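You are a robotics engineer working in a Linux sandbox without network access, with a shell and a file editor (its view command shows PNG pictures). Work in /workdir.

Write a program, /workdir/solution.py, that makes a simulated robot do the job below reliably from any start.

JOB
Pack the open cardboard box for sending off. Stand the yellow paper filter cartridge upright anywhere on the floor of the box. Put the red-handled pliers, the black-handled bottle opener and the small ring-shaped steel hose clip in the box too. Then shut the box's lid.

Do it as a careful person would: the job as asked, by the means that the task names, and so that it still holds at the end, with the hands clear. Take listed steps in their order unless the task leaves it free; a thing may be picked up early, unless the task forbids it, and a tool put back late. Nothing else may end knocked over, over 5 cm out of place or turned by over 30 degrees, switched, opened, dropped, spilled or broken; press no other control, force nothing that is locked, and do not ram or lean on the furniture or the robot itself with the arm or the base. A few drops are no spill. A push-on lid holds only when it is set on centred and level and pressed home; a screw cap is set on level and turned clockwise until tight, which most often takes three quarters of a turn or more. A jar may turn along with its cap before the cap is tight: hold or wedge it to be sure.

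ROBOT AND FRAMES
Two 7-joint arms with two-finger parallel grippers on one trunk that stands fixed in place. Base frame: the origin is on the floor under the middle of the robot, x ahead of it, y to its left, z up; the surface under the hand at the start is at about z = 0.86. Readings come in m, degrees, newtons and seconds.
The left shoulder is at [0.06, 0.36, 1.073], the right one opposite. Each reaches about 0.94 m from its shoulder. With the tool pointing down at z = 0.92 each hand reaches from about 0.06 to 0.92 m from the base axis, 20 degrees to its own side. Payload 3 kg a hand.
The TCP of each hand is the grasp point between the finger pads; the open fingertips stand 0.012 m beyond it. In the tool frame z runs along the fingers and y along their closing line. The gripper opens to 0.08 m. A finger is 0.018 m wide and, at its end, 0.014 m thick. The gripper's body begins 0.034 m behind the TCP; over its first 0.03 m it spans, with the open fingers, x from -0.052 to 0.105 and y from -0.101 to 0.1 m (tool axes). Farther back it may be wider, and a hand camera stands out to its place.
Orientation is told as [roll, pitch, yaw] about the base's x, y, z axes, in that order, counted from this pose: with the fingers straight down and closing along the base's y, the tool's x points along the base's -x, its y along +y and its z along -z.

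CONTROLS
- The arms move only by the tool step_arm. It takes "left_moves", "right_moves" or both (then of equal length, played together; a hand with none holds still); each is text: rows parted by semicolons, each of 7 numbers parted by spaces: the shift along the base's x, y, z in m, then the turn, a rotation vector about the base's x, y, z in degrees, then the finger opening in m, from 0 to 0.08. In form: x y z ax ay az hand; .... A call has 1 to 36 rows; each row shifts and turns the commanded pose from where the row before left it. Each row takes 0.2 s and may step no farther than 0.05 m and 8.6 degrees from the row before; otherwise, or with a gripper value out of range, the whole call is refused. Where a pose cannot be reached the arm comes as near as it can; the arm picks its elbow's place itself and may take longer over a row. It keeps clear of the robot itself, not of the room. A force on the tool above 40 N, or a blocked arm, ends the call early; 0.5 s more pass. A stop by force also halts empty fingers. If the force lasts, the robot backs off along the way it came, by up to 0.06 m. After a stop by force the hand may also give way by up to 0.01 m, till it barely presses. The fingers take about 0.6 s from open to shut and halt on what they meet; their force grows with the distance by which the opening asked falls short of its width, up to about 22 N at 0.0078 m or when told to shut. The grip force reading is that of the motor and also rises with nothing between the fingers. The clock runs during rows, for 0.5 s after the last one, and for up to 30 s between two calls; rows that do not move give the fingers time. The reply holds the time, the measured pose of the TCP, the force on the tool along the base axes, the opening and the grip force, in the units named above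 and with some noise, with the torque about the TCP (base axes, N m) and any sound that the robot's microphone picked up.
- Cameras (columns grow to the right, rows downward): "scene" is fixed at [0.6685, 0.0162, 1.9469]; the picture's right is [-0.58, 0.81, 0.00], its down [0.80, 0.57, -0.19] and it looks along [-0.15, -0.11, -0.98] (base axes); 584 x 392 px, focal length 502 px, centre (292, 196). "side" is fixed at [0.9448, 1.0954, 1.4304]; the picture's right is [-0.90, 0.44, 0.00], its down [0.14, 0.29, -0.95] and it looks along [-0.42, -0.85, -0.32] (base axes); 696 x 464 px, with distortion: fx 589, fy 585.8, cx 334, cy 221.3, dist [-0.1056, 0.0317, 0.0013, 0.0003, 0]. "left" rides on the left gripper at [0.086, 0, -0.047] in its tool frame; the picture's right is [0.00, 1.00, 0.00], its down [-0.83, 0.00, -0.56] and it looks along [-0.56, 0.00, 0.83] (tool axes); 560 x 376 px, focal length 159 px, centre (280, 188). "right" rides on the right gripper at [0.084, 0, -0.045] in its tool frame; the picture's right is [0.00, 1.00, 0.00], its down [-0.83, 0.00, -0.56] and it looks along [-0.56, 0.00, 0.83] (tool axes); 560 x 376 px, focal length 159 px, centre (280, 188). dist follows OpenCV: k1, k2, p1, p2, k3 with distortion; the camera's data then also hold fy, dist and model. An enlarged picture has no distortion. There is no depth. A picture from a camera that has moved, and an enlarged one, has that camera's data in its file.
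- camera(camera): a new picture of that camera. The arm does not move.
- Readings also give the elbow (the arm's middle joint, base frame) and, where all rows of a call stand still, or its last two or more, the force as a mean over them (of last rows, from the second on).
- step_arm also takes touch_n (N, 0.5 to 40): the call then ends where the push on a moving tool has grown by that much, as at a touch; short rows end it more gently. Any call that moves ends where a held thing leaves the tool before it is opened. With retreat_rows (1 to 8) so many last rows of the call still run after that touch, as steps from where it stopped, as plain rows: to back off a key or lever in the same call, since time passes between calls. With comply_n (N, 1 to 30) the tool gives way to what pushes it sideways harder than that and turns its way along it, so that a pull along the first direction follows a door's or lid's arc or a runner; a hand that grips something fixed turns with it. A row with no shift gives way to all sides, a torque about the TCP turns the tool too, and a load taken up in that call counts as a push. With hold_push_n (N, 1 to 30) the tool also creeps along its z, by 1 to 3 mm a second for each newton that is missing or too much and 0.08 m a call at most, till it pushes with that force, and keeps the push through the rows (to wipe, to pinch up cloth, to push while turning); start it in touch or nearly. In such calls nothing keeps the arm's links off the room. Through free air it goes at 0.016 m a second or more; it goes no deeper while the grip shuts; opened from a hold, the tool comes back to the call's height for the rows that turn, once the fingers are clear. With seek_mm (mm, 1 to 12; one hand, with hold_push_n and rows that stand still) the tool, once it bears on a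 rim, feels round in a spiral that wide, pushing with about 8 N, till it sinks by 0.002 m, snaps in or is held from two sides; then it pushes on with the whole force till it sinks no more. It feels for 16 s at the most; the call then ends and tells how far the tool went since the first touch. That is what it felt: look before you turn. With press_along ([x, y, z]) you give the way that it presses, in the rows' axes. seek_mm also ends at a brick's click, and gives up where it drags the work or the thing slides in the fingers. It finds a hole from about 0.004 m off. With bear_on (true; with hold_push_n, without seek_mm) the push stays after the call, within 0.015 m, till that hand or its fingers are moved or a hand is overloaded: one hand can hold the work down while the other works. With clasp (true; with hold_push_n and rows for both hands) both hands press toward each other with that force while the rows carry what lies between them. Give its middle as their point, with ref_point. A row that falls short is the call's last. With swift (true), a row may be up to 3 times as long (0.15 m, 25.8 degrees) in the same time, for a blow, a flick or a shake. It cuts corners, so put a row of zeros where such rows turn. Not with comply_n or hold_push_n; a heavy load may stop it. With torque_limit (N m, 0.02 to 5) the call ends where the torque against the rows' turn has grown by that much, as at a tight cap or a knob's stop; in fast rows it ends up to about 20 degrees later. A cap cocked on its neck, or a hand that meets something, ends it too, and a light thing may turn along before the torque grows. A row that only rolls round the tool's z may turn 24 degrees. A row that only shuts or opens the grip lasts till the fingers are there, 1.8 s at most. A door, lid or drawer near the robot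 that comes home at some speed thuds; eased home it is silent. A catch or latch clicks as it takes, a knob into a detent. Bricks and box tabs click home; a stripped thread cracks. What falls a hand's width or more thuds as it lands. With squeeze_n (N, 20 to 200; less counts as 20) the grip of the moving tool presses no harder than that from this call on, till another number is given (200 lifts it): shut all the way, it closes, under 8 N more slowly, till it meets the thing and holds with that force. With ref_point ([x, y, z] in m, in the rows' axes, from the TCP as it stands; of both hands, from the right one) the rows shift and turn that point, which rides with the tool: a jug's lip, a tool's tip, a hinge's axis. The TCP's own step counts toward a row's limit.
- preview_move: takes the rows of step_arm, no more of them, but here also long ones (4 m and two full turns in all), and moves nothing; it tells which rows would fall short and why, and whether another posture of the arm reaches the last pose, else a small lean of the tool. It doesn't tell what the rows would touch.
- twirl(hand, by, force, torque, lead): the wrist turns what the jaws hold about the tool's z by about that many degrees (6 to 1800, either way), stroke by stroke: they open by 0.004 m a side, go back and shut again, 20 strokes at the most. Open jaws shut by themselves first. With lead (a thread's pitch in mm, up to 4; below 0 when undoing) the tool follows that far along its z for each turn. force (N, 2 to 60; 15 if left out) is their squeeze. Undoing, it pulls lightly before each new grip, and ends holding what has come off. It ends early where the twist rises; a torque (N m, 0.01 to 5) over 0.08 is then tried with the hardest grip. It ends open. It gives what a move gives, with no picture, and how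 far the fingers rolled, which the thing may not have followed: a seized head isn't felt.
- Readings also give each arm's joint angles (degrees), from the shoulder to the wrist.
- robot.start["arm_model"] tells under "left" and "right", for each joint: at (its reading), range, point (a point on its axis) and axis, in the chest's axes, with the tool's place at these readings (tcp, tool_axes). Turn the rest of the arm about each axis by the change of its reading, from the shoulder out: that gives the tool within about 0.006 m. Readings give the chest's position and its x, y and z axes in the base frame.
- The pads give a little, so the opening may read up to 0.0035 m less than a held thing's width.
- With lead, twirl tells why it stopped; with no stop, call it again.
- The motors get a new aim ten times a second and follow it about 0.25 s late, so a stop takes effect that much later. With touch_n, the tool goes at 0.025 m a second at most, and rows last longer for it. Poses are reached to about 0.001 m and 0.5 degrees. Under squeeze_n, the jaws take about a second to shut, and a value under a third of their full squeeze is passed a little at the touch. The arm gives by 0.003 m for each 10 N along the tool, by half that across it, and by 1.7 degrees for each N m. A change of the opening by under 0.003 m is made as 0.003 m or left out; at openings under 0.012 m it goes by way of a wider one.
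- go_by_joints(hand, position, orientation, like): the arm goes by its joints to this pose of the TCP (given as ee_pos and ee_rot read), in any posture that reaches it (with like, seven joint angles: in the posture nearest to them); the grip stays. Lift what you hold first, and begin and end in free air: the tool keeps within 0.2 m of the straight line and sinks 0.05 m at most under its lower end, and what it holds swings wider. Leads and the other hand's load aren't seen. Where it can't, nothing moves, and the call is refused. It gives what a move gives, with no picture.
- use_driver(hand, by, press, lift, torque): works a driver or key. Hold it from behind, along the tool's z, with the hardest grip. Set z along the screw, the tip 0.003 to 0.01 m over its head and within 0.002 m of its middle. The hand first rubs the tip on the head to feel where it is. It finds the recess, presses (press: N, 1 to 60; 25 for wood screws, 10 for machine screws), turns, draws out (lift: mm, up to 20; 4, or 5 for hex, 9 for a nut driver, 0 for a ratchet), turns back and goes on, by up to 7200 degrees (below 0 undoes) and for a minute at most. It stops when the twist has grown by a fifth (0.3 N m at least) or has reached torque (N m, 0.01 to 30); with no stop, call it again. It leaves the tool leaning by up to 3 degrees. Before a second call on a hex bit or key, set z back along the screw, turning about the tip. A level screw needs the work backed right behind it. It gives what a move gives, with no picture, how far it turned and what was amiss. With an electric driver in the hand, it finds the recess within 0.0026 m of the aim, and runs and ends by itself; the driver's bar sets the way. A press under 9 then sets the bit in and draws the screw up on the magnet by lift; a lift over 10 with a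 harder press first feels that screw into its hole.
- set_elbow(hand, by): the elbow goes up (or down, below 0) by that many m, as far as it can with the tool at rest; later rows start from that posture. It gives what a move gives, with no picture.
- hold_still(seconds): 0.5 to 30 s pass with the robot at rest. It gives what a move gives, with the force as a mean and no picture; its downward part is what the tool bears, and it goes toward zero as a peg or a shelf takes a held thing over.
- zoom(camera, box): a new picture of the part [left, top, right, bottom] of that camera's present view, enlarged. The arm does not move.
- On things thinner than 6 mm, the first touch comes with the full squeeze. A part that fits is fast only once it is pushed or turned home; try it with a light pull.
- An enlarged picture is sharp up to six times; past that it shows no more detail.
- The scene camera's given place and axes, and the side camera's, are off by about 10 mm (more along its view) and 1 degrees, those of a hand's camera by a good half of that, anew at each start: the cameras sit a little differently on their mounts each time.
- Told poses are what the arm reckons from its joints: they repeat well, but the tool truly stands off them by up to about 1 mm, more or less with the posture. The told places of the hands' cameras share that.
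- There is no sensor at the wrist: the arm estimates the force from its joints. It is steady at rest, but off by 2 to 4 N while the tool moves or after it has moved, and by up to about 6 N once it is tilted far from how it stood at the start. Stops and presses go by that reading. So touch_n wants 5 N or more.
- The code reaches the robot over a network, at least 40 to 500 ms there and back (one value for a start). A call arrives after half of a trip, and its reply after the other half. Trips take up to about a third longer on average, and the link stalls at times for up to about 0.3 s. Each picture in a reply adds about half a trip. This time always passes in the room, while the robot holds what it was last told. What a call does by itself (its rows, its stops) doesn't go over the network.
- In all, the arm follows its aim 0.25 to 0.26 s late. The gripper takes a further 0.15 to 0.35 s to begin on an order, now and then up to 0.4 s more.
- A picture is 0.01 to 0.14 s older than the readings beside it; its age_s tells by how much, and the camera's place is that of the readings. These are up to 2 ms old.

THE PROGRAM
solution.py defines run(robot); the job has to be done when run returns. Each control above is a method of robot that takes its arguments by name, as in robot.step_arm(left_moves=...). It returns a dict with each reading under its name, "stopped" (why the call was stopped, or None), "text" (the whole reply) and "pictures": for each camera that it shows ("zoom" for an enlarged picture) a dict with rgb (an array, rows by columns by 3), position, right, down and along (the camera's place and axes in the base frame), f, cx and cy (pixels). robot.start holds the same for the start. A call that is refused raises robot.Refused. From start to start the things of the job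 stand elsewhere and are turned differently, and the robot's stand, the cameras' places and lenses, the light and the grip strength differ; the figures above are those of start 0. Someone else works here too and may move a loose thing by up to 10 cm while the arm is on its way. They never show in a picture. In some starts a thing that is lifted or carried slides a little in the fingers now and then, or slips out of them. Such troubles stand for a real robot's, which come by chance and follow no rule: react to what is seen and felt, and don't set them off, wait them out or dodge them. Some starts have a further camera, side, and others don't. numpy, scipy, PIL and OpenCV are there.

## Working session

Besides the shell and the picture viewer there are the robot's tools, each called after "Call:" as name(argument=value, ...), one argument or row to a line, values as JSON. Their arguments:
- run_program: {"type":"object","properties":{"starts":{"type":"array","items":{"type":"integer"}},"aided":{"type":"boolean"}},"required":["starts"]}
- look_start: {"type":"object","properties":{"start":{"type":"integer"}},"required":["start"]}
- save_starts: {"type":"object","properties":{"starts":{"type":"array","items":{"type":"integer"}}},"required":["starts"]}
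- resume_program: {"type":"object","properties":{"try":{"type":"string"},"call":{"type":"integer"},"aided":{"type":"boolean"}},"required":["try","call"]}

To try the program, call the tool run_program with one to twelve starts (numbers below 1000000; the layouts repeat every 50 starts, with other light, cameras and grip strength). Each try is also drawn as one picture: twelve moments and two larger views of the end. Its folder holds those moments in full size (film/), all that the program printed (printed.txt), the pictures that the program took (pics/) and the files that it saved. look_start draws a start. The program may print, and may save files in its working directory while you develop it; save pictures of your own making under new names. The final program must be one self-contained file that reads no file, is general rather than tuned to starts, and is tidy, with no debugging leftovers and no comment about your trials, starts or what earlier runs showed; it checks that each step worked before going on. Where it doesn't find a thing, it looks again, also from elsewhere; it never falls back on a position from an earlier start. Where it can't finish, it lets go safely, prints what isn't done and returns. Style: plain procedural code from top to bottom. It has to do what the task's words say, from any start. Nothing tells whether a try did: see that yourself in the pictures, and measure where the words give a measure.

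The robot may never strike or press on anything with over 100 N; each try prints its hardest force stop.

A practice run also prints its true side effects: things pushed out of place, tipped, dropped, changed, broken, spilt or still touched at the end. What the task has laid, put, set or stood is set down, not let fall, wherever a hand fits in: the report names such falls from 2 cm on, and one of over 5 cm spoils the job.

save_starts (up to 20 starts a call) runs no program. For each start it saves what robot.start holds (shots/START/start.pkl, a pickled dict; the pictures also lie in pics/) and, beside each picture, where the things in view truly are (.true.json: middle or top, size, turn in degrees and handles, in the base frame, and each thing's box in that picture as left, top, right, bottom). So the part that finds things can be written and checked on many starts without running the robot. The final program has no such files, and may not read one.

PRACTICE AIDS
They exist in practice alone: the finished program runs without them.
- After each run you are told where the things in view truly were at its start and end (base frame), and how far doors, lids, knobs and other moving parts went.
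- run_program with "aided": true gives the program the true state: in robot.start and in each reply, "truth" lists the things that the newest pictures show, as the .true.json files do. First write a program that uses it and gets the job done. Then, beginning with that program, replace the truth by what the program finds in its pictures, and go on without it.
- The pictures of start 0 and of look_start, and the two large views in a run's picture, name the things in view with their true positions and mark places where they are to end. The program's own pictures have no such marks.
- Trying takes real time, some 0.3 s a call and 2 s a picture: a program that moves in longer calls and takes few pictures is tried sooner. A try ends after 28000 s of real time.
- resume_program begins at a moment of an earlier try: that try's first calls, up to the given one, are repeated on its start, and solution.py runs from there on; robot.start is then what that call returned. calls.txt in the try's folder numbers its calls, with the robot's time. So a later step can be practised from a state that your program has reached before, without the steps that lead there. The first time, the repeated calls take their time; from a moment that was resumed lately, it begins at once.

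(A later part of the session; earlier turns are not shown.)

```bash
cd /workdir && cat src/d_room.py src/e_plans.py src/f_moves.py
```

```text
# ---------------------------------------------------------------- room for the arm

DOWN = np.diag([-1.0, 1, -1])
SIDE = {'left': 1, 'right': -1}
UPPER_ARM, FOREARM, ELBOW_BEND, WRIST_BACK, WRIST_ASIDE = 0.3266, 0.3928, 0.0825, 0.207, 0.088
MOST_STRETCH, MOST_TWIST = 0.69, 148
AMPLE = 0.03
BARRED = 100.0
HEIGHT = {'filter': FILTER_HEIGHT, 'pliers': 0.016, 'opener': 0.023, 'clip': 0.012}


def tool_axes(yaw, lean=(0, 0, 0)):
    return Rotation.from_rotvec(np.radians(lean)).as_matrix() @ turn(Z, yaw) @ DOWN


def yaw_and_lean(axes):
    """The inverse of tool_axes: a turn about the vertical, then a level rotation vector."""
    axis = np.cross(axes[:, 2], Z)
    lean = axis * np.arctan2(np.linalg.norm(axis), -axes[2, 2]) / max(np.linalg.norm(axis), 1e-9)
    return bearing(-Rotation.from_rotvec(-lean).apply(axes[:, 0])), np.degrees(lean)


def twist(world, hand, pose):
    """How far the last joint stands from the middle of its range."""
    return wrap(yaw_and_lean(pose[1])[0] - bearing(pose[0] - world['shoulder'][hand]) + 45 * SIDE[hand])


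def wrist_centre(world, hand, pose):
    behind = pose[0] - WRIST_BACK * pose[1][:, 2]
    inward = (world['shoulder'][hand] - behind) * [1, 1, 0]
    inward -= (inward @ pose[1][:, 2]) * pose[1][:, 2]
    return behind + WRIST_ASIDE * inward / np.linalg.norm(inward)


def stretch(world, hand, pose):
    return np.linalg.norm(wrist_centre(world, hand, pose) - world['shoulder'][hand])


def strain(world, hand, pose):
    """How awkward a pose is for an arm; BARRED out of its reach."""
    length, angle = stretch(world, hand, pose), abs(twist(world, hand, pose))
    refused = any(hand == other and np.allclose(pose[0], position, atol=0.03) and np.allclose(pose[1], axes, atol=0.15)
                  for other, (position, axes) in world['unreached'])
    if refused or not 0.22 < length < MOST_STRETCH or angle > MOST_TWIST or pose[1][2, 2] > -0.55:
        return BARRED
    return 0.4 * max(0, length - 0.65) / 0.04 + 0.4 * max(0, angle - 120) / 30 + 0.1 * angle / 150


def block(x, y, z, radius=0.0):
    """A prism: a block over these ranges, widened by the radius in its own x-y plane."""
    spans = np.array([x, y, z], float)
    return spans.mean(1), np.eye(3), np.ptp(spans, axis=1) / 2, radius


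def bar(start, end, across, half_width, radius):
    """A prism from one point to another, round in the plane square to across."""
    along = (end - start) / np.linalg.norm(end - start)
    across = across - (across @ along) * along
    across /= np.linalg.norm(across)
    half = np.array([np.linalg.norm(end - start) / 2, 0, half_width])
    return (start + end) / 2, np.stack([along, np.cross(across, along), across], 1), half, radius


def moved(pose, prisms):
    return [(*compose(pose, (middle, axes)), half, radius) for middle, axes, half, radius in prisms]


HAND = [block((-0.02, 0.02), (-0.094, 0.094), (-0.04, -0.034)),
        block((-0.026, 0.026), (-0.1, 0.1), (-0.046, -0.04)),
        block((-0.032, 0.032), (-0.104, 0.104), (-0.105, -0.046)),
        block((-0.052, -0.03), (-0.018, 0.018), (-0.082, -0.044)),
        block((0.03, 0.11), (-0.025, 0.025), (-0.1, -0.051)),
        block((0, 0), (-0.06, 0.06), (-0.16, -0.11), 0.032),
        block((0, 0), (0, 0), (-0.21, -0.1), 0.048)]
FINGER = [(0.009, 0.0155, (-0.008, 0.012)), (0.0105, 0.021, (-0.02, -0.008)), (0.0105, 0.026, (-0.034, -0.02))]


def finger_prisms(pose, opening):
    return moved(pose, [block((-width, width), (side * opening / 2, side * (opening / 2 + depth)), span)
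                        for width, depth, span in FINGER for side in (-1, 1)])


def link_prisms(world, hand, pose):
    """The wrist and the forearm, with the elbow up."""
    shoulder, wrist = world['shoulder'][hand], wrist_centre(world, hand, pose)
    length = np.linalg.norm(wrist - shoulder)
    along, across = (wrist - shoulder) / length, heading(bearing(wrist - shoulder) - 90)
    ahead = min((UPPER_ARM ** 2 - FOREARM ** 2 + length ** 2) / (2 * length), UPPER_ARM)
    elbow = shoulder + ahead * along + np.sqrt(UPPER_ARM ** 2 - ahead ** 2) * np.cross(across, along)
    elbow += ELBOW_BEND * np.cross(across, wrist - elbow) / FOREARM
    inner = 0.035 * SIDE[hand] * across
    return [bar(pose[0] - WRIST_BACK * pose[1][:, 2], wrist, across, 0.06, 0.052),
            bar(wrist + inner, elbow + inner, across, 0.095, 0.056)]


def thing_prisms(name, frame):
    height = (0, HEIGHT[name])
    if name == 'pliers':
        parts = [block((-0.08, -0.01), (-0.021, 0.021), height, 0.007), block((-0.01, 0.012), (-0.016, 0.016), height, 0.007),
                 block((0.02, 0.078), (0, 0), height, 0.0125)]
    elif name == 'opener':
        parts = [block((-0.06, 0.03), (0, 0), height, 0.011), block((0.04, 0.058), (-0.01, 0.01), height, 0.01)]
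    else:
        parts = [block((0, 0), (0, 0), height, FILTER_RADIUS if name == 'filter' else CLIP_RADIUS + 0.004)]
    return moved(frame, parts)


def thing_frame(thing):
    """The pose of a thing's foot; the filter's z runs along its axis."""
    if thing['name'] == 'filter' and thing['lying']:
        foot = thing['at'] + FILTER_RADIUS * Z - FILTER_HEIGHT / 2 * heading(thing['yaw'])
        return foot, turn(Z, thing['yaw']) @ turn(Y, 90)
    return thing['at'], turn(Z, thing['yaw'])


def thing_points(thing):
    flat = lattice(np.arange(-0.09, 0.095, 0.003), np.arange(-0.03, 0.031, 0.003))
    flat = flat[stroke_distance(flat, OUTLINES[thing['name']]) < 0.0015]
    levels = spaced(0.006, HEIGHT[thing['name']], 0.011)
    return placed(thing_frame(thing), np.vstack([np.insert(flat, 2, z, axis=1) for z in levels]))


def box_points(box):
    xs, ys = spaced(-INNER_X, INNER_X, 0.004), spaced(-INNER_Y, INNER_Y, 0.004)
    zs = RIM - np.array([0, 0.006, 0.014, 0.024, 0.036, 0.05])
    edge = lid_edge(box['lid'])
    cards = np.vstack([spaced(HINGE, edge, 0.005), spaced(edge, flap_edge(box['lid'], box['flap']), 0.005)])
    inside = -CARD / 2 * card_direction(box['lid'] + 90)
    return from_box(box, np.vstack([lattice(xs, [BOX_FRONT, -INNER_Y, INNER_Y], zs),
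                                    lattice([-BOX_X, -INNER_X, INNER_X, BOX_X], ys, zs),
                                    (cards[:, None] - inside + xs[:, None] * X).reshape(-1, 3)]))


def obstacles(world, but=None, names=HEIGHT, with_box=True):
    """Points on the box and the things, as three rows."""
    parts = [thing_points(thing) for name, thing in world['things'].items() if name != but and name in names]
    parts += [box_points(world['box'])] if with_box and world['box'] else []
    return np.ascontiguousarray(np.vstack(parts + [np.zeros((0, 3))]).T)


def gap(prisms, points):
    """The least distance between the prisms and the points, or AMPLE; below 0 where they meet."""
    least = AMPLE
    for middle, axes, half, radius in prisms:
        extent = np.abs(axes) @ (half + [radius, radius, 0]) + max(least, 0)
        near = points[:, (np.abs(points - middle[:, None]) < extent[:, None]).all(0)]
        if near.size:
            beyond = np.abs(axes.T @ (near - middle[:, None])) - half[:, None]
            aside = np.hypot(*np.maximum(beyond[:2], 0)) + np.minimum(beyond[:2].max(0), 0) - radius
            apart = np.hypot(np.maximum(aside, 0), np.maximum(beyond[2], 0)) + np.minimum(np.maximum(aside, beyond[2]), 0)
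            least = min(least, apart.min())
    return least


def lowest(prisms):
    return min(middle[2] - np.abs(axes[2]) @ half - radius * np.linalg.norm(axes[2, :2])
               for middle, axes, half, radius in prisms)


def arm_gap(world, hand, pose, opening, points):
    body = moved(pose, HAND) + link_prisms(world, hand, pose)
    return min(gap(finger_prisms(pose, opening) + body, points), lowest(body) - BENCH)


def crowding(distance, wanted):
    """The cost of a gap that is less than wanted."""
    return max(0, 1 - distance / wanted) ** 2 + BARRED * (distance < 0.001)

# ---------------------------------------------------------------- choosing grips and places

HOVER = 0.07
PLAY = 0.006
DETOUR = 1.5
ROUND = ('filter', 'clip')


def make_grip(x, z, width, cost, flip=0, pitch=0):
    """A way to hold a thing: the tool's pose in the thing's frame, and the width between the pads."""
    deeper = max(0, 0.012 * (np.cos(np.radians(pitch)) - 1) + 0.009 * abs(np.sin(np.radians(pitch))))
    return {'pose': (np.array([x, 0, z + deeper]), tool_axes(flip) @ turn(Y, pitch)), 'width': width,
            'cost': cost + min(abs(pitch), 45) / 80, 'packs': cost == 0}


def bar_grips(z, spots):
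    return [make_grip(x, z, width, cost + 0.2 * (pitch != 0), flip, pitch)
            for x, width, cost in spots for flip in (0, 180) for pitch in (0, 28, -28, 42, -42)]


GRIPS = {'filter': [make_grip(0, 0.044, 0.044, 0, 0, pitch) for pitch in (0, 25, -25)]
                   + [make_grip(0, 0.036, 0.044, 0.2, 0, pitch) for pitch in (38, -38)]
                   + [make_grip(0, 0.025, 0.044, 2, 0, pitch) for pitch in (90, -90)],
         'pliers': bar_grips(0.016, [(0.05, 0.024, 0), (0.005, 0.047, 0.3), (-0.045, 0.056, 1)]),
         'opener': bar_grips(0.017, [(-0.013, 0.021, 0), (-0.05, 0.023, 0.6), (0.05, 0.04, 1)]),
         'clip': [make_grip(0, 0.015, 0.045, 0.2 * (abs(pitch) > 30), 0, pitch) for pitch in (0, 28, -28, 42, -42)]}

# Where each thing goes (x, y, yaw in the box's frame; or the mirror image), and how far it may stray.
SLOTS = {'filter': (0.061, 0.037, 0, 0.008), 'pliers': (0.027, -0.001, -28, 0.015),
         'opener': (-0.041, -0.019, 155, 0.03), 'clip': (-0.005, 0.012, 0, 0.06)}


def like_frames(thing):
    """The frames in which a thing may be taken alike, each with a cost: the clip's screw is best left free."""
    name, frame = thing['name'], thing_frame(thing)
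    spins = {'filter': range(0, 360, 180 if thing['lying'] else 15), 'clip': range(0, 360, 12)}.get(name, [0])
    frames = [(compose(frame, (np.zeros(3), turn(Z, spin))), 0.8 * (name == 'clip' and abs(wrap(spin, 180)) > 25))
              for spin in spins]
    if name == 'filter' and thing['lying']:
        frames += [(compose(other, (FILTER_HEIGHT * Z, turn(Y, 180))), cost) for other, cost in frames]
    return frames


def backed(pose, distance):
    return shifted(pose, -distance * pose[1][:, 2])


def cheapest(options, extra):
    """Of (cost, option) pairs, the one that is cheapest with an extra cost, which is worked out only as needed."""
    best = (BARRED, None)
    for cost, option in sorted(options, key=lambda pair: pair[0]):
        if cost >= best[0]:
            break
        best = min(best, (cost + extra(option), option), key=lambda pair: pair[0])
    return best


def best_pick(world, hand, thing, grip, points):
    """The cost of taking a thing by a grip, and how: the pose, the opening and the pose to start from."""
    def extra(pick):
        way = [pick['pose'], backed(pick['pose'], HOVER / 2), backed(pick['pose'], HOVER)]
        least = AMPLE
        for step in way + [shifted(pick['hover'], rise * Z) for rise in (0, 0.03, 0.06, 0.1, 0.14)]:
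            least = min(least, arm_gap(world, hand, step, pick['opening'], points))
            if least < 0.003:
                return BARRED
        return 3 * crowding(least, 0.015)

    options = []
    for frame, spin_cost in like_frames(thing):
        pose = compose(frame, grip['pose'])
        for distance in (HOVER, 2 * HOVER)[:1 + (pose[1][2, 2] > -0.95)]:
            hover = backed(pose, distance)
            cost = grip['cost'] + spin_cost + 0.3 * (distance > HOVER) + max(strain(world, hand, pose), strain(world, hand, hover))
            options += [(cost + narrow, {'pose': pose, 'opening': min(grip['width'] + play, 0.08), 'hover': hover})
                        for play, narrow in ((0.034, 0), (0.016, 0.4))]
    return cheapest(options, extra)


def best_packing(world, hand, name, grip, spots=None):
    """The cost, the tool's pose and the spot (x, y, yaw, lift) for putting a held thing in the box."""
    box = world['box']
    everything = obstacles(world, name)
    tall = obstacles(world, name, ['filter'])
    flat = obstacles(world, name, ['pliers', 'opener', 'clip'], False)
    slot_x, slot_y, slot_yaw, stray = SLOTS[name]
    side = world['side']

    def frames(spot):
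        lying = compose(box_frame(box), (np.array([spot[0], spot[1], FLOOR]), turn(Z, spot[2])))
        return lying, compose(shifted(lying, spot[3] * (name != 'filter') * Z), grip['pose'])

    def effort(spot):
        pose = frames(spot)[1]
        off_slot = np.hypot(spot[0] - side * slot_x, spot[1] - slot_y)
        return (max(strain(world, hand, pose), strain(world, hand, shifted(pose, HOVER * Z))) + (off_slot / stray) ** 2
                + (name != 'filter') * (10 * abs(spot[3]) + (max(0, spot[3] - 0.0155) / 0.003) ** 2))

    def tightness(spot):
        lying, pose = frames(spot)
        outline = thing_prisms(name, lying)
        return (1.5 * crowding(gap(finger_prisms(pose, grip['width'] + PLAY), everything), 0.008)
                + crowding(gap(moved(pose, HAND), everything), 0.006)
                + 2 * crowding(gap(link_prisms(world, hand, pose), tall), 0.015)
                + 2 * crowding(gap(outline, tall), 0.011) + 0.3 * np.clip(1 - gap(outline, flat) / 0.005, 0, 2))

    if spots is None:
        spots = [(side * slot_x, slot_y - nearer, yaw, 0.016) for nearer in (0, 0.008)
                 for yaw in (range(0, 360, 15) if name in ROUND else [90 + side * (slot_yaw - 90)])]
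    options = [(effort(spot), spot) for spot in spots]
    cost, spot = cheapest(options, tightness)
    if spot is None:
        cost, spot = min(options)
        if cost >= BARRED:
            return BARRED, None, None
    spot, fit = polish(lambda trial: effort(trial) + tightness(trial), spot, [0.003, 0.003, 3, -0.002], 110)
    return -fit, frames(spot)[1], tuple(spot)


def best_set_down(world, plan):
    """The cost and the tool's pose for setting a held thing on free bench, from where it can be packed."""
    name, hand, grip = plan['name'], plan['hand'], plan['grip']
    points = obstacles(world, name)
    lying = name == 'filter' and grip['pose'][1][2, 2] > -0.5
    outline = thing_points({'name': name, 'at': np.zeros(3), 'yaw': 0, 'lying': False})[::7]
    options = []
    for x, y, yaw in lattice(np.arange(0.51, 0.7, 0.03), np.arange(-0.18, 0.31, 0.03), range(0, 360, 30)):
        thing = {'name': name, 'at': np.array([x, y, BENCH]), 'yaw': yaw, 'lying': lying}
        room = bench_room(world, placed((thing['at'], turn(Z, yaw)), outline)).min()
        pose = compose(thing_frame(thing), grip['pose'])
        if room < 0.008 or strain(world, hand, pose) >= BARRED:
            continue
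        cost = strain(world, hand, shifted(pose, HOVER * Z)) + 2 * crowding(room, 0.045)
        for packing, packer, other in plan['packings']:
            facing = bearing(thing['at'] - world['shoulder'][packer]) if name in ROUND else yaw
            later = compose((thing['at'], turn(Z, facing)), other['pose'])
            onward = min(packing + 2 * strain(world, packer, backed(later, HOVER)), 10)
            options.append((cost + onward + other['cost'], (pose, packer, later)))

    def extra(option):
        pose, packer, later = option
        mine = min(arm_gap(world, hand, shifted(pose, rise * Z), grip['width'] + 0.02, points) for rise in (0, 0.05, 0.1))
        return 2 * crowding(mine, 0.02) + min(2 * crowding(arm_gap(world, packer, later, 0.07, points), 0.025), 10)

    cost, option = cheapest(options, extra)
    return cost, option and option[0]


def bench_room(world, points):
    """How far the points are from anything but bare bench."""
    cells = np.round((points[:, :2] - SHARED_AREA[::2]) / ROOM_CELL).astype(int)
    return world['room'][tuple(np.clip(cells, 0, np.array(world['room'].shape) - 1).T)]


def plan_move(world, thing, detour):
    """The hand, grip and pose to take a thing by, and whether it goes straight to the box.

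    The detour is the cost of setting it down on the way.
    """
    name = thing['name']
    points = obstacles(world, name)
    packings, plans = [], []
    for hand, grip in itertools.product(SIDE, GRIPS[name]):
        packing = best_packing(world, hand, name, grip)[0] if grip['packs'] else BARRED
        packings += [(packing, hand, grip)] * int(packing < BARRED)
        cost, pick = best_pick(world, hand, thing, grip, points)
        if pick:
            plans.append((cost, packing, dict(pick, name=name, hand=hand, grip=grip, packings=packings)))
    indirect = detour + min([BARRED] + [packing for packing, _, _ in packings])
    cost, packing, plan = min(plans, key=lambda plan: plan[0] + min(plan[1], indirect), default=(BARRED, BARRED, None))
    if cost + min(packing, indirect) >= BARRED:
        raise Failed(f'no hand has room to move the {name}')
    return dict(plan, direct=packing < indirect, cost=cost + min(packing, indirect))


def choose_side(world):
    """The end of the box for the filter with which the filter and the pliers are easiest to pack."""
    def cost(side):
        total = 0
        for name in ('filter', 'pliers'):
            try:
                total += plan_move(dict(world, side=side), world['things'][name], DETOUR)['cost']
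            except (Failed, KeyError):
                total += BARRED
        return total

    return min((1, -1), key=cost)

# ---------------------------------------------------------------- moving and looking

OPEN, SHUT = 0.08, 0.0
TOUCH = 7
LOWEST_CARRY = 0.98


def tool_pose(world, hand):
    readings = world['readings']
    axes = Rotation.from_euler('xyz', readings[f'{hand}_ee_rot'], degrees=True).as_matrix() @ DOWN
    return np.array(readings[f'{hand}_ee_pos']), axes


def opening_of(world, hand):
    return world['readings'][f'{hand}_opening']


def set_opening(world, hand, opening):
    world['readings'] = world['robot'].step_arm(**{f'{hand}_moves': f'0 0 0 0 0 0 {min(opening, OPEN):.4f}'})


def follow(world, hand, way, opening, step=0.04, **options):
    """Move through the poses in steps no longer than this; tells why the arm stopped early, if it did."""
    rows = []
    for start, end in itertools.pairwise([tool_pose(world, hand)] + way):
        change = np.append(end[0] - start[0], np.degrees(Rotation.from_matrix(end[1] @ start[1].T).as_rotvec()))
        count = int(np.ceil(max(np.linalg.norm(change[:3]) / step, np.linalg.norm(change[3:]) / 8, 1)))
        rows += [' '.join(f'{value:.5f}' for value in (*change / count, min(opening, OPEN)))] * count
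    for first in range(0, len(rows), 36):
        moves = {f'{hand}_moves': ';'.join(rows[first:first + 36])}
        if f'{hand} hand would fall short' in world['robot'].preview_move(**moves):
            world['unreached'].append((hand, way[-1]))
            raise Failed(f'the {hand} arm cannot reach a pose')
        world['readings'] = world['robot'].step_arm(**moves, **options)
        if world['readings']['stopped']:
            return world['readings']['stopped']
    return None


def within_reach(world, hand, pose):
    """The pose, drawn toward the shoulder as far as is needed to reach it."""
    inward = 0.004 * heading(bearing(world['shoulder'][hand] - pose[0]))
    while stretch(world, hand, pose) > MOST_STRETCH:
        pose = shifted(pose, inward)
    return pose


def route(world, hand, start, goal, level):
    """Poses that lead up to the level, across and down, with the last joint staying within its range."""
    first, last = (np.hstack([pose[0], twist(world, hand, pose), yaw_and_lean(pose[1])[1]]) for pose in (start, goal))
    high_first, high_last = first.copy(), last.copy()
    high_first[2], high_last[2] = max(first[2], level), max(last[2], level)
    way = []
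    for a, b in itertools.pairwise([first, high_first, high_last, last]):
        count = int(np.ceil(max(np.linalg.norm((b - a)[:3]) / 0.03, np.linalg.norm((b - a)[3:]) / 6)))
        for values in np.linspace(a, b, count + 1)[1:]:
            yaw = values[3] + bearing(values[:3] - world['shoulder'][hand]) - 45 * SIDE[hand]
            way.append(within_reach(world, hand, (values[:3], tool_axes(yaw, values[4:]))))
    return way


def travel(world, hand, goal, opening):
    """Go to a pose by the lowest way that is clear, with the other arm out of the way."""
    other = 'right' if hand == 'left' else 'left'
    if not world['parked'][other]:
        park(world, other)
    world['parked'][hand] = False
    held = world['held']
    points = obstacles(world, held and held['name'])

    def room(pose):
        load = thing_prisms(held['name'], compose(pose, inverse(held['grip']['pose']))) if held else []
        return min(arm_gap(world, hand, pose, max(opening, opening_of(world, hand)), points), gap(load, points))

    start = tool_pose(world, hand)
    wanted = min(0.025, room(start), room(goal)) - 0.003
    levels = list(np.arange(LOWEST_CARRY + 0.04 * bool(held and held['name'] not in ROUND), 1.25, 0.04))
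    if np.linalg.norm(goal[0] - start[0]) < 0.03:
        levels.insert(0, 0)
    best = (-np.inf, None)
    for level in levels:
        way = route(world, hand, start, goal, level)
        best = max(best, (min(map(room, way), default=AMPLE), way), key=lambda pair: pair[0])
        if best[0] >= wanted:
            break
    if best[0] < min(wanted, 0.003):
        world['unreached'].append((hand, goal))
        raise Failed(f'the {hand} arm has no clear way')
    stopped = follow(world, hand, best[1], opening)
    if stopped:
        raise Failed(f'the {hand} arm stopped on its way: {stopped}')


def park(world, hand):
    """Take a hand up and out to its own side."""
    world['parked'] = dict.fromkeys(SIDE, True)
    travel(world, hand, (np.array([0.4, 0.56 * SIDE[hand], 1.25]), tool_axes(0)), OPEN)
    world['parked'][hand] = True


def look(world, hand, points=None):
    """A picture from a hand's camera; with points, enlarged to hold just these."""
    if points is None:
        pic = world['robot'].camera(camera=hand)['pictures'][hand]
    else:
        lens = world['lens'][hand]
        position, axes = compose(tool_pose(world, hand), lens['mount'])
        pixels = project(dict(lens, position=position, right=axes[:, 0], down=axes[:, 1], along=axes[:, 2]), points)
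        size = np.array(lens['rgb'].shape[1::-1])
        low = np.clip(pixels.min(0) - 4, 0, size - 60)
        high = np.clip(pixels.max(0) + 4, low + 60, size)
        pic = world['robot'].zoom(camera=hand, box=[int(value) for value in (*low, *high)])['pictures']['zoom']
    return remount(pic, world['mounting'][hand])


def corners(area, z=BENCH + 0.01):
    return lattice(area[:2], area[2:], [z])


def around(point, reach):
    return point[0] - reach, point[0] + reach, point[1] - reach, point[1] + reach


def go_and_face(world, hand, target, turned_by, slant, distance):
    """Put the upright hand where its camera sees the target from so far and so much off the vertical."""
    yaw = bearing(target - world['shoulder'][hand]) + turned_by
    eye = target + distance * (np.cos(np.radians(slant)) * Z - np.sin(np.radians(slant)) * heading(yaw))
    pose = shifted((eye, tool_axes(yaw)), -tool_axes(yaw) @ world['lens'][hand]['mount'][0])
    travel(world, hand, within_reach(world, hand, pose), OPEN)
```

```bash
cd /workdir && cat src/g_job.py dev/z_log.py
```

```text
# ---------------------------------------------------------------- the survey

# Places (x, y, z, yaw) from which the left hand looks over the bench; the right hand's are their mirror images.
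STATIONS = [(0.55, 0.38, 1.27, 0), (0.55, 0.0, 1.26, 0), (0.6, 0.14, 1.21, -90)]
MORE_STATIONS = [(0.56, 0.3, 1.2, 75), (0.45, 0.1, 1.2, -40), (0.68, 0.2, 1.17, -150), (0.42, 0.3, 1.2, -70)]
LIKELY = {'filter': 0.55, 'pliers': 0.55, 'opener': 0.5, 'clip': 0.55}
SURE = 0.75


def new_world(robot):
    start = robot.start
    world = {'robot': robot, 'readings': start, 'box': None, 'things': {}, 'held': None, 'side': 1, 'room': None,
             'unreached': [], 'mistaken': {name: [] for name in HEIGHT}, 'parked': dict.fromkeys(SIDE, False),
             'shoulder': {}, 'lens': {}, 'mounting': {}}
    for hand in SIDE:
        pic = start['pictures'][hand]
        world['shoulder'][hand] = np.add(start['chest position'], start['arm_model'][hand]['point'][0])
        world['lens'][hand] = dict(pic, mount=compose(inverse(tool_pose(world, hand)), (pic['position'], camera_axes(pic))))
        world['mounting'][hand] = np.zeros(6)
    return world


def look_from(world, hand, station):
    """A wide picture from a station, then four enlarged ones, and the area of the bench that these show."""
    x, y, z, yaw = station
    pose = np.array([x, y * SIDE[hand], z]), tool_axes(yaw * SIDE[hand])
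    travel(world, hand, within_reach(world, hand, pose), OPEN)
    under = tool_pose(world, hand)[0] * [1, 1, 0], turn(Z, yaw * SIDE[hand])
    tiles = [placed(under, corners(around(middle, 0.12))) for middle in lattice([-0.09, 0.15], [-0.115, 0.115])]
    low, high = np.min(tiles, (0, 1)), np.max(tiles, (0, 1))
    return [look(world, hand)] + [look(world, hand, tile) for tile in tiles], (low[0], high[0], low[1], high[1])


def calibrated_views(world, hand):
    """Look from the stations until the hand's camera is calibrated; gives the corrected views."""
    views = [look_from(world, hand, station) for station in STATIONS[:-1]]
    for station in STATIONS[-1:] + MORE_STATIONS:
        views.append(look_from(world, hand, station))
        error, count = mounting_error([pics for pics, _ in views], (0.33, 0.95, *sorted([-0.3 * SIDE[hand], 0.6 * SIDE[hand]])))
        if count >= 60:
            break
    world['mounting'][hand] = error
    return [([remount(pic, error) for pic in pics], area) for pics, area in views]


def on_bench(world, name, pics, area):
    """The best match for a thing on the bench."""
    if name == 'filter':
        return find_filter(pics, area, BENCH)
    return find_flat(name, pics, area, BENCH, world['mistaken'][name])


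def survey(world):
    views = {hand: calibrated_views(world, hand) for hand in SIDE}
    for station in MORE_STATIONS:
        world['box'] = find_box([pics[0] for pics, _ in views['right'] + views['left'][1:]])
        if world['box'] and world['box']['score'] > 0.85:
            break
        views['right'].append(look_from(world, 'right', station))
    else:
        raise Failed('the box was not found')
    for name in HEIGHT:
        for pics, area in views['left'] + views['right']:
            thing = on_bench(world, name, pics[1:], area)
            if thing['score'] > world['things'].get(name, {'score': LIKELY[name]})['score']:
                world['things'][name] = thing
            if thing['score'] > SURE:
                break
    measure_box(world)


def box_hand(world):
    return min(SIDE, key=lambda hand: np.linalg.norm(world['shoulder'][hand] - box_frame(world['box'])[0]))


def box_corners(box, margin):
    top = np.array([lid_edge(box['lid']), flap_edge(box['lid'], box['flap'])])
    points = np.vstack([lattice([0], [BOX_FRONT, BOX_BACK], [BENCH, RIM]), top])
    return from_box(box, (points[:, None] + lattice([-BOX_X - margin, BOX_X + margin], [-margin, margin], [0])).reshape(-1, 3))


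def measure_box(world):
    """Measure the box's place and the angles of its lid and flap from two sides."""
    hand, pics = box_hand(world), []
    sides = (-50, 50) if twist(world, hand, tool_pose(world, hand)) + 45 * -SIDE[hand] < 0 else (50, -50)
    for turned_by in sides:
        go_and_face(world, hand, from_box(world['box'], [0, 0.03, 0.95]), turned_by, 22, 0.37)
        pics.append(look(world, hand, box_corners(world['box'], 0.02)))
    world['box'] = refine_box(pics, world['box'])
    if world['box']['score'] < 0.9:
        raise Failed('the box does not look as expected')


def look_into_box(world):
    """A picture of the box's floor from above; the box's place is measured in it anew."""
    hand, box = box_hand(world), world['box']
    go_and_face(world, hand, from_box(box, [0, 0, FLOOR]), 0, 7, 0.35)
    pic = look(world, hand, from_box(box, lattice([-0.14, 0.14], [-0.095, 0.095], [RIM])))
    world['box'] = relocate_box([pic], box)
    return pic


def in_box(world, name, pic):
    """The best match for a thing in the box."""
    thing = find_flat(name, [pic], around(box_frame(world['box'])[0], 0.14), FLOOR)
    inside = (np.abs(to_box(world['box'], thing['at'])[:2]) < [INNER_X, INNER_Y]).all()
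    return dict(thing, score=thing['score'] * inside)


def search(world, name, near):
    """Look for a thing whose place is not known: near a point first, then in the box, then all over the bench."""
    def found(thing):
        if thing['score'] > LIKELY[name]:
            world['things'][name] = thing
        return name in world['things']

    if near is not None:
        hand = min(SIDE, key=lambda hand: np.linalg.norm(world['shoulder'][hand] - near))
        area = around(near, 0.16)
        go_and_face(world, hand, np.append(near[:2], BENCH), 0, 20, 0.35)
        if found(on_bench(world, name, [look(world, hand, corners(area))], area)):
            return
    if found(in_box(world, name, look_into_box(world))):
        return
    for hand, station in [*itertools.product(SIDE, STATIONS), *itertools.product(SIDE, MORE_STATIONS)]:
        pics, area = look_from(world, hand, station)
        if found(on_bench(world, name, pics[1:], area)):
            return
    raise Failed(f'the {name} was not found')


def map_room(world, hand):
    """See where the bench is free for setting a thing down."""
    pics = []
    for station in (STATIONS[1], (0.55, 0.22 * SIDE[hand] * (hand == 'left'), 1.26, 0)):
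        pics += look_from(world, hand, station)[0]
    world['room'] = room_map(pics)


# ---------------------------------------------------------------- packing

def has_moved(before, now):
    spin = abs(wrap(now['yaw'] - before['yaw'], 180 if now['name'] == 'filter' else 360))
    return (np.linalg.norm(now['at'] - before['at']) > 0.012 or now['lying'] != before['lying']
            or (now['lying'] and now['name'] != 'clip' and spin > 15))


def approach(world, name, detour):
    """Come to hover over a thing, planning anew until a close look finds it where it was thought to be."""
    for _ in range(4):
        before = world['things'][name]
        plan = plan_move(world, before, detour)
        hand = plan['hand']
        if not plan['direct']:
            map_room(world, 'left')
        travel(world, hand, plan['hover'], plan['opening'])
        area = around(before['at'], 0.2)
        pic = look(world, hand, corners(around(before['at'], 0.1 if name in ROUND else 0.13)))
        now = in_box(world, name, pic) if before['at'][2] > BENCH else on_bench(world, name, [pic], area)
        if now['score'] < LIKELY[name]:
            del world['things'][name]
            search(world, name, before['at'])
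            if has_moved(before, world['things'][name]):
                continue
            if world['things'][name]['score'] < SURE - 0.1:
                world['mistaken'][name].append((*world['things'].pop(name)['at'][:2], 0.02))
                raise Failed(f'what seemed to be the {name} is something else')
            now = world['things'][name]
        world['things'][name] = now
        pick = None if has_moved(before, now) else best_pick(world, hand, now, plan['grip'], obstacles(world, name))[1]
        if pick:
            travel(world, hand, pick['hover'], pick['opening'])
            return dict(plan, **pick)
    raise Failed(f'the {name} does not stay in its place')


def take(world, plan):
    """Go down from the hover, grip the thing, check its width and lift it."""
    hand, name = plan['hand'], plan['name']
    touched = follow(world, hand, [plan['pose']], plan['opening'], 0.01, touch_n=TOUCH)
    if not touched:
        set_opening(world, hand, SHUT)
    if touched or abs(opening_of(world, hand) - plan['grip']['width']) > 0.007:
        set_opening(world, hand, plan['opening'])
        follow(world, hand, [plan['hover']], plan['opening'], 0.02)
        raise Failed(f'the grip on the {name} failed')
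    plan['grip'] = dict(plan['grip'], width=opening_of(world, hand))
    world['held'] = plan
    del world['things'][name]
    follow(world, hand, [shifted(plan['pose'], 0.006 * Z), plan['hover']], SHUT, 0.015)
    check_held(world)


def check_held(world):
    plan = world['held']
    stopped = world['readings']['stopped'] or ''
    if 'left the tool' in stopped or opening_of(world, plan['hand']) < plan['grip']['width'] / 2:
        world['held'], world['lost at'] = None, tool_pose(world, plan['hand'])[0]
        raise Failed(f"the {plan['name']} slipped out of the fingers")


def lower_and_release(world, pose, ground):
    """Lower the held thing to the pose or till it touches, let go and rise."""
    plan = world['held']
    hand, name = plan['hand'], plan['name']
    above = tool_pose(world, hand)
    follow(world, hand, [shifted(pose, 0.06 * Z), shifted(pose, -0.0007 * Z)], SHUT, 0.01, touch_n=TOUCH)
    check_held(world)
    if tool_pose(world, hand)[0][2] > pose[0][2] + 0.012:
        follow(world, hand, [above], SHUT, 0.015)
        raise Failed(f'the {name} met something on its way down')
    frame = compose(pose, inverse(plan['grip']['pose']))
    opening = opening_of(world, hand) + PLAY
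    set_opening(world, hand, opening)
    lying = name == 'filter' and frame[1][2, 2] < 0.5
    at = frame[0] + lying * FILTER_HEIGHT / 2 * frame[1][:, 2]
    world['things'][name] = {'name': name, 'at': np.append(at[:2], ground), 'yaw': bearing(frame[1][:, 2 * lying]),
                             'lying': lying or name != 'filter', 'score': 1.0}
    world['held'] = None
    follow(world, hand, [shifted(tool_pose(world, hand), 0.03 * Z), above], opening, 0.015)


def set_down(world):
    """Set the held thing down on free bench."""
    plan = world['held']
    pose = best_set_down(world, plan)[1] if world['room'] is not None else None
    pose = pose or plan['pose']
    travel(world, plan['hand'], shifted(pose, HOVER * Z), SHUT)
    lower_and_release(world, pose, BENCH)


def put_in_box(world):
    plan = world['held']
    hand, name = plan['hand'], plan['name']
    cost, pose, spot = best_packing(world, hand, name, plan['grip'])
    if cost >= BARRED:
        raise Failed(f'there is no room for the {name} in the box')
    travel(world, hand, shifted(pose, 0.1 * Z), SHUT)
    look(world, hand)
    lower_and_release(world, pose, FLOOR)
    thing = in_box(world, name, look_into_box(world))
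    if thing['score'] > LIKELY[name]:
        world['things'][name] = thing


def is_packed(world, name):
    thing = world['things'].get(name)
    if not thing or thing['at'][2] < FLOOR:
        return False
    slot = [world['side'] * SLOTS[name][0], SLOTS[name][1]]
    return name != 'filter' or (not thing['lying'] and np.linalg.norm(to_box(world['box'], thing['at'])[:2] - slot) < 0.018)


def pack(world, name):
    detour = DETOUR
    for _ in range(9):
        try:
            if world['held']:
                set_down(world)
            if name not in world['things']:
                search(world, name, world.pop('lost at', None))
            if is_packed(world, name):
                return
            plan = approach(world, name, detour)
            take(world, plan)
            if plan['direct']:
                put_in_box(world)
            else:
                set_down(world)
                detour *= 2
        except Failed as trouble:
            print(trouble)
            if world['held']:
                try:
                    check_held(world)
                except Failed as loss:
                    print(loss)
    raise Failed(f'the {name} is not in the box')


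# ---------------------------------------------------------------- shutting the lid

def pushing_poses(world, hand, points):
    """Poses of the upright hand, its fingers side by side along the hinge, at points in the box's frame."""
    ways = [[(from_box(world['box'], point), tool_axes(world['box']['yaw'] + facing)) for point in points]
            for facing in (90, -90)]
    return min(ways, key=lambda way: max(abs(twist(world, hand, pose)) for pose in way))


def behind_edge(lid):
    """Where the TCP is when the side of the fingers meets the lid's free edge."""
    return lid_edge(lid) + CARD / 2 * card_direction(lid + 90) + [0, 0.0095, 0.006]


def on_lid(lid):
    """Where the TCP is when the fingertips meet the lid's outside."""
    return HINGE + (LID - 0.014) * card_direction(lid) + CARD / 2 * card_direction(lid + 90) + [0, 0.009, 0.012]


def push_along(world, points, leave, **options):
    """Come down with shut fingers to the first point, push along the rest, and leave by this shift."""
    hand = box_hand(world)
    way = pushing_poses(world, hand, points)
    travel(world, hand, within_reach(world, hand, shifted(way[0], 0.06 * Z)), SHUT)
    follow(world, hand, way[:1], SHUT, 0.015)
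    stopped = follow(world, hand, way[1:], SHUT, 0.006, **options)
    reached = tool_pose(world, hand)
    away = shifted(reached, box_frame(world['box'])[1] @ leave)
    follow(world, hand, [away, within_reach(world, hand, shifted(away, 0.06 * Z))], SHUT, 0.015)
    return stopped, to_box(world['box'], reached[0])


def raise_lid(world):
    """Push the lid from behind till it stands nearly upright."""
    lid = world['box']['lid']
    push_along(world, [behind_edge(lid) + 0.015 * Y] + [behind_edge(a) for a in spaced(lid, 100, 3)], 0.01 * Y, touch_n=15)
    world['box']['lid'] = 100.0
    measure_box(world)


def fold_flap(world):
    """Press the flap's edge down along its arc to its stop."""
    box = world['box']
    tips = [lid_edge(box['lid']) + (FLAP - 0.003) * card_direction(box['lid'] - a) + 0.0135 * Z
            for a in spaced(min(box['flap'], 90), FLAP_TUCKED + 12, 5)]
    push_along(world, [tips[0] + 0.012 * Z] + tips, 0.01 * Z, touch_n=TOUCH)
    box['flap'] = FLAP_TUCKED
    measure_box(world)


def lower_lid(world):
    """Push the lid over and down till it lies on the box."""
    lid = world['box']['lid']
    points = [behind_edge(lid) + 0.015 * Y] + [behind_edge(a) for a in spaced(lid, 85, 3)] if lid > 85 else [on_lid(lid + 6)]
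    push_along(world, points + [on_lid(a) for a in spaced(min(lid, 80), -1, 3)], 0.01 * Z, touch_n=15)
    world['box']['lid'] = 0.0
    measure_box(world)


def shut_lid(world):
    measure_box(world)
    for _ in range(8):
        box = world['box']
        if box['lid'] < 3:
            return
        if box['lid'] > 107:
            raise_lid(world)
        elif box['flap'] < 88 and box['lid'] > 60:
            fold_flap(world)
        else:
            lower_lid(world)
    raise Failed('the lid is not shut')


# ---------------------------------------------------------------- the job

def run(robot):
    world = new_world(robot)
    try:
        survey(world)
        world['side'] = choose_side(world)
        for name in HEIGHT:
            pack(world, name)
        shut_lid(world)
        print('The box is packed and shut.')
    except (Failed, robot.Refused) as trouble:
        print(f'Not done: {trouble}.')
    for hand in SIDE:
        if not world['parked'][hand]:
            park(world, hand)


# ================= development overlay: logging only
import pickle as _pk, time as _tm, traceback as _tb, builtins as _bi
_L = {'T': {}, 'calls': 0, 'rec': [], 'track': [], 'world': None, 'time': 0, 'last': None}
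_NM = {'new filter element': 'filter', 'pliers': 'pliers', 'bottle opener': 'opener', 'hose clip': 'clip'}
_F = open('log.txt', 'w')
def _log(*a):
    _bi.print('[%d %.0fs]' % (_L['calls'], _L['time']), *a, file=_F, flush=True)
def print(*a):
    _bi.print(*a); _log('PRINT', *a)
def _take(r):
    if 'time_s' in r: _L['time'] = r['time_s']; _L['last'] = r
    for t in r.get('truth', []) or []:
        _L['T'][_NM.get(t['name'], t['name']) + (' floor' if 'top' in t else '')] = t
class _Proxy:
    def __init__(s, robot): s.__dict__['r'] = robot
    def __getattr__(s, k):
        a = getattr(s.r, k)
        if k in ('start', 'Refused'): return a
        def call(**kw):
            r = a(**kw); _L['calls'] += 1; _take(r)
            if k == 'preview_move' and 'taken' not in r: _log('PREVIEW', r['text'][:300])
            if k == 'step_arm':
                if r['stopped']: _log('STOPPED', r['stopped'][:150])
                for l in r['text'].split('\n'):
                    if 'heard' in l: _log(l)
                _L['track'].append((_L['calls'], {q: v for q, v in r.items() if q not in ('pictures', 'text')}))
                _inhand()
            return r
        return call
def _true(n):
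    t = _L['T'].get(n)
    if not t: return None
    c = np.array(t['centre']) + turn(Z, t['yaw']) @ {'pliers': [0, .007, 0], 'clip': [.0005, .0055, 0]}.get(n, [0, 0, 0])
    return c, t['yaw'] - (90 if n == 'clip' else 0), t
def _inhand():
    w = _L['world']
    if not w or not w['held'] or not _true(w['held']['name']): return
    p = w['held']; c, yaw, t = _true(p['name']); pose = tool_pose(dict(readings=_L['last']), p['hand'])
    fr = compose(pose, inverse(p['grip']['pose'])); q = placed(inverse(fr), c) - [0, 0, HEIGHT[p['name']] / 2]
    _log('  held', p['name'], 'off', np.round(q * 1e3).astype(int), 'yaw %.0f' % (wrap(yaw - bearing(fr[1][:, 0])) * (p['name'] not in ROUND)), 'tilt', t['tilt'], 'op', _L['last'][p['hand'] + '_opening'], 'z %.3f' % pose[0][2])
def _err(f):
    if 'at' not in f: return 'none'
    s = '%s %.2f%s' % (f['name'], f['score'], ' L' * (f['name'] == 'filter' and f['lying']))
    t = _true(f['name'])
    if t: s += ' err %s %.0f tilt %s' % (np.round((f['at'] - t[0])[:2] * 1e3, 1), wrap(f['yaw'] - t[1]) * (f['name'] != 'filter'), t[2]['tilt'])
    return s
def _tbox():
    T = _L['T']; f = T.get('cardboard box floor')
    if not f or 'cardboard box lid' not in T: return None
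    return dict(x=f['top'][0], y=f['top'][1], yaw=f['yaw'], lid=T['cardboard box lid']['now'], flap=T.get('cardboard box tuck flap', {}).get('now', -1), front=T.get('cardboard box front flap', {}).get('now'))
def _berr(b):
    t = _tbox()
    if not b: return 'none'
    s = 'box %.3f lid %.1f flap %.0f' % (b['score'], b['lid'], b['flap'])
    if t: s += ' err %s %.1f true lid %s flap %s front %s at %s %s %s' % (np.round(to_box(t, [b['x'], b['y'], 0])[:2] * 1e3, 1), wrap(b['yaw'] - t['yaw']), t['lid'], t['flap'], t['front'], t['x'], t['y'], t['yaw'])
    return s
def _wrap(name, show, keep=False):
    f = globals()[name]
    def g(*a, **k):
        r = f(*a, **k); s = show(r, *a)
        if s is not None: _log(name, s)
        if keep:
            _L['rec'].append(dict(fn=name, call=_L['calls'], args=[_slim(x) for x in a if not (isinstance(x, dict) and 'robot' in x)], out=_slim(r), truth=dict(_L['T']), box=dict(_L['world']['box'] or {}), things=dict(_L['world']['things']), held=_L['world']['held'] and {k: v for k, v in _L['world']['held'].items() if k != 'packings'}, readings={q: v for q, v in _L['last'].items() if q not in ('pictures', 'text', 'arm_model')}))
        return r
    globals()[name] = g
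def _slim(x):
    if isinstance(x, dict) and 'rgb' in x: return {k: v for k, v in x.items() if k != 'rgb'}
    if isinstance(x, (list, tuple)): return [_slim(y) for y in x]
    return x
_look = look
def look(world, hand, points=None):
    p = _look(world, hand, points); p['call'] = _L['calls']; p['hand'] = hand; return p
_wrap('look', lambda r, *a: None, True)
_wrap('mounting_error', lambda r, *a: '%s n %d' % (np.round(r[0] * 1e3, 1), r[1]))
_wrap('on_bench', lambda r, *a: _err(r), True)
_wrap('in_box', lambda r, *a: _err(r), True)
_wrap('find_box', lambda r, *a: _berr(r), True)
_wrap('refine_box', lambda r, *a: _berr(r), True)
_wrap('relocate_box', lambda r, *a: _berr(r), True)
_wrap('plan_move', lambda r, *a: '%s %s direct %s cost %.1f lean %.0f open %.3f' % (r['name'], r['hand'], r['direct'], r['cost'], np.linalg.norm(yaw_and_lean(r['pose'][1])[1]), r['opening']))
def _state(*a):
    t = _tbox()
    if not t: return ''
    return ' '.join('%s%s/%.0f/t%s' % (n[0], np.round(to_box(t, _true(n)[0]) * 1e3 - [0, 0, 862]).astype(int), wrap(_true(n)[1] - t['yaw']), _true(n)[2]['tilt']) for n in HEIGHT if _true(n) and np.abs(to_box(t, _true(n)[0])[:2]).max() < .13) + ' lid %s flap %s front %s' % (t['lid'], t['flap'], t['front'])
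_wrap('lower_and_release', _state)
_wrap('push_along', lambda r, *a: '%s %s %s' % (r[0] and r[0][:60], np.round(r[1], 4), _state()))
_new = new_world
def new_world(robot):
    _L['world'] = _new(robot); return _L['world']
_run = run
def run(robot):
    np.set_printoptions(suppress=True, linewidth=200); _take(robot.start); t0 = _tm.time()
    try: _run(_Proxy(robot))
    except Exception:
        _log(_tb.format_exc()); raise
    finally:
        _log('END', _state(), 'real %.0f' % (_tm.time() - t0))
        _pk.dump(dict(rec=_L['rec'], track=_L['track'], mounting=_L['world']['mounting']), open('rec.pkl', 'wb'))
```

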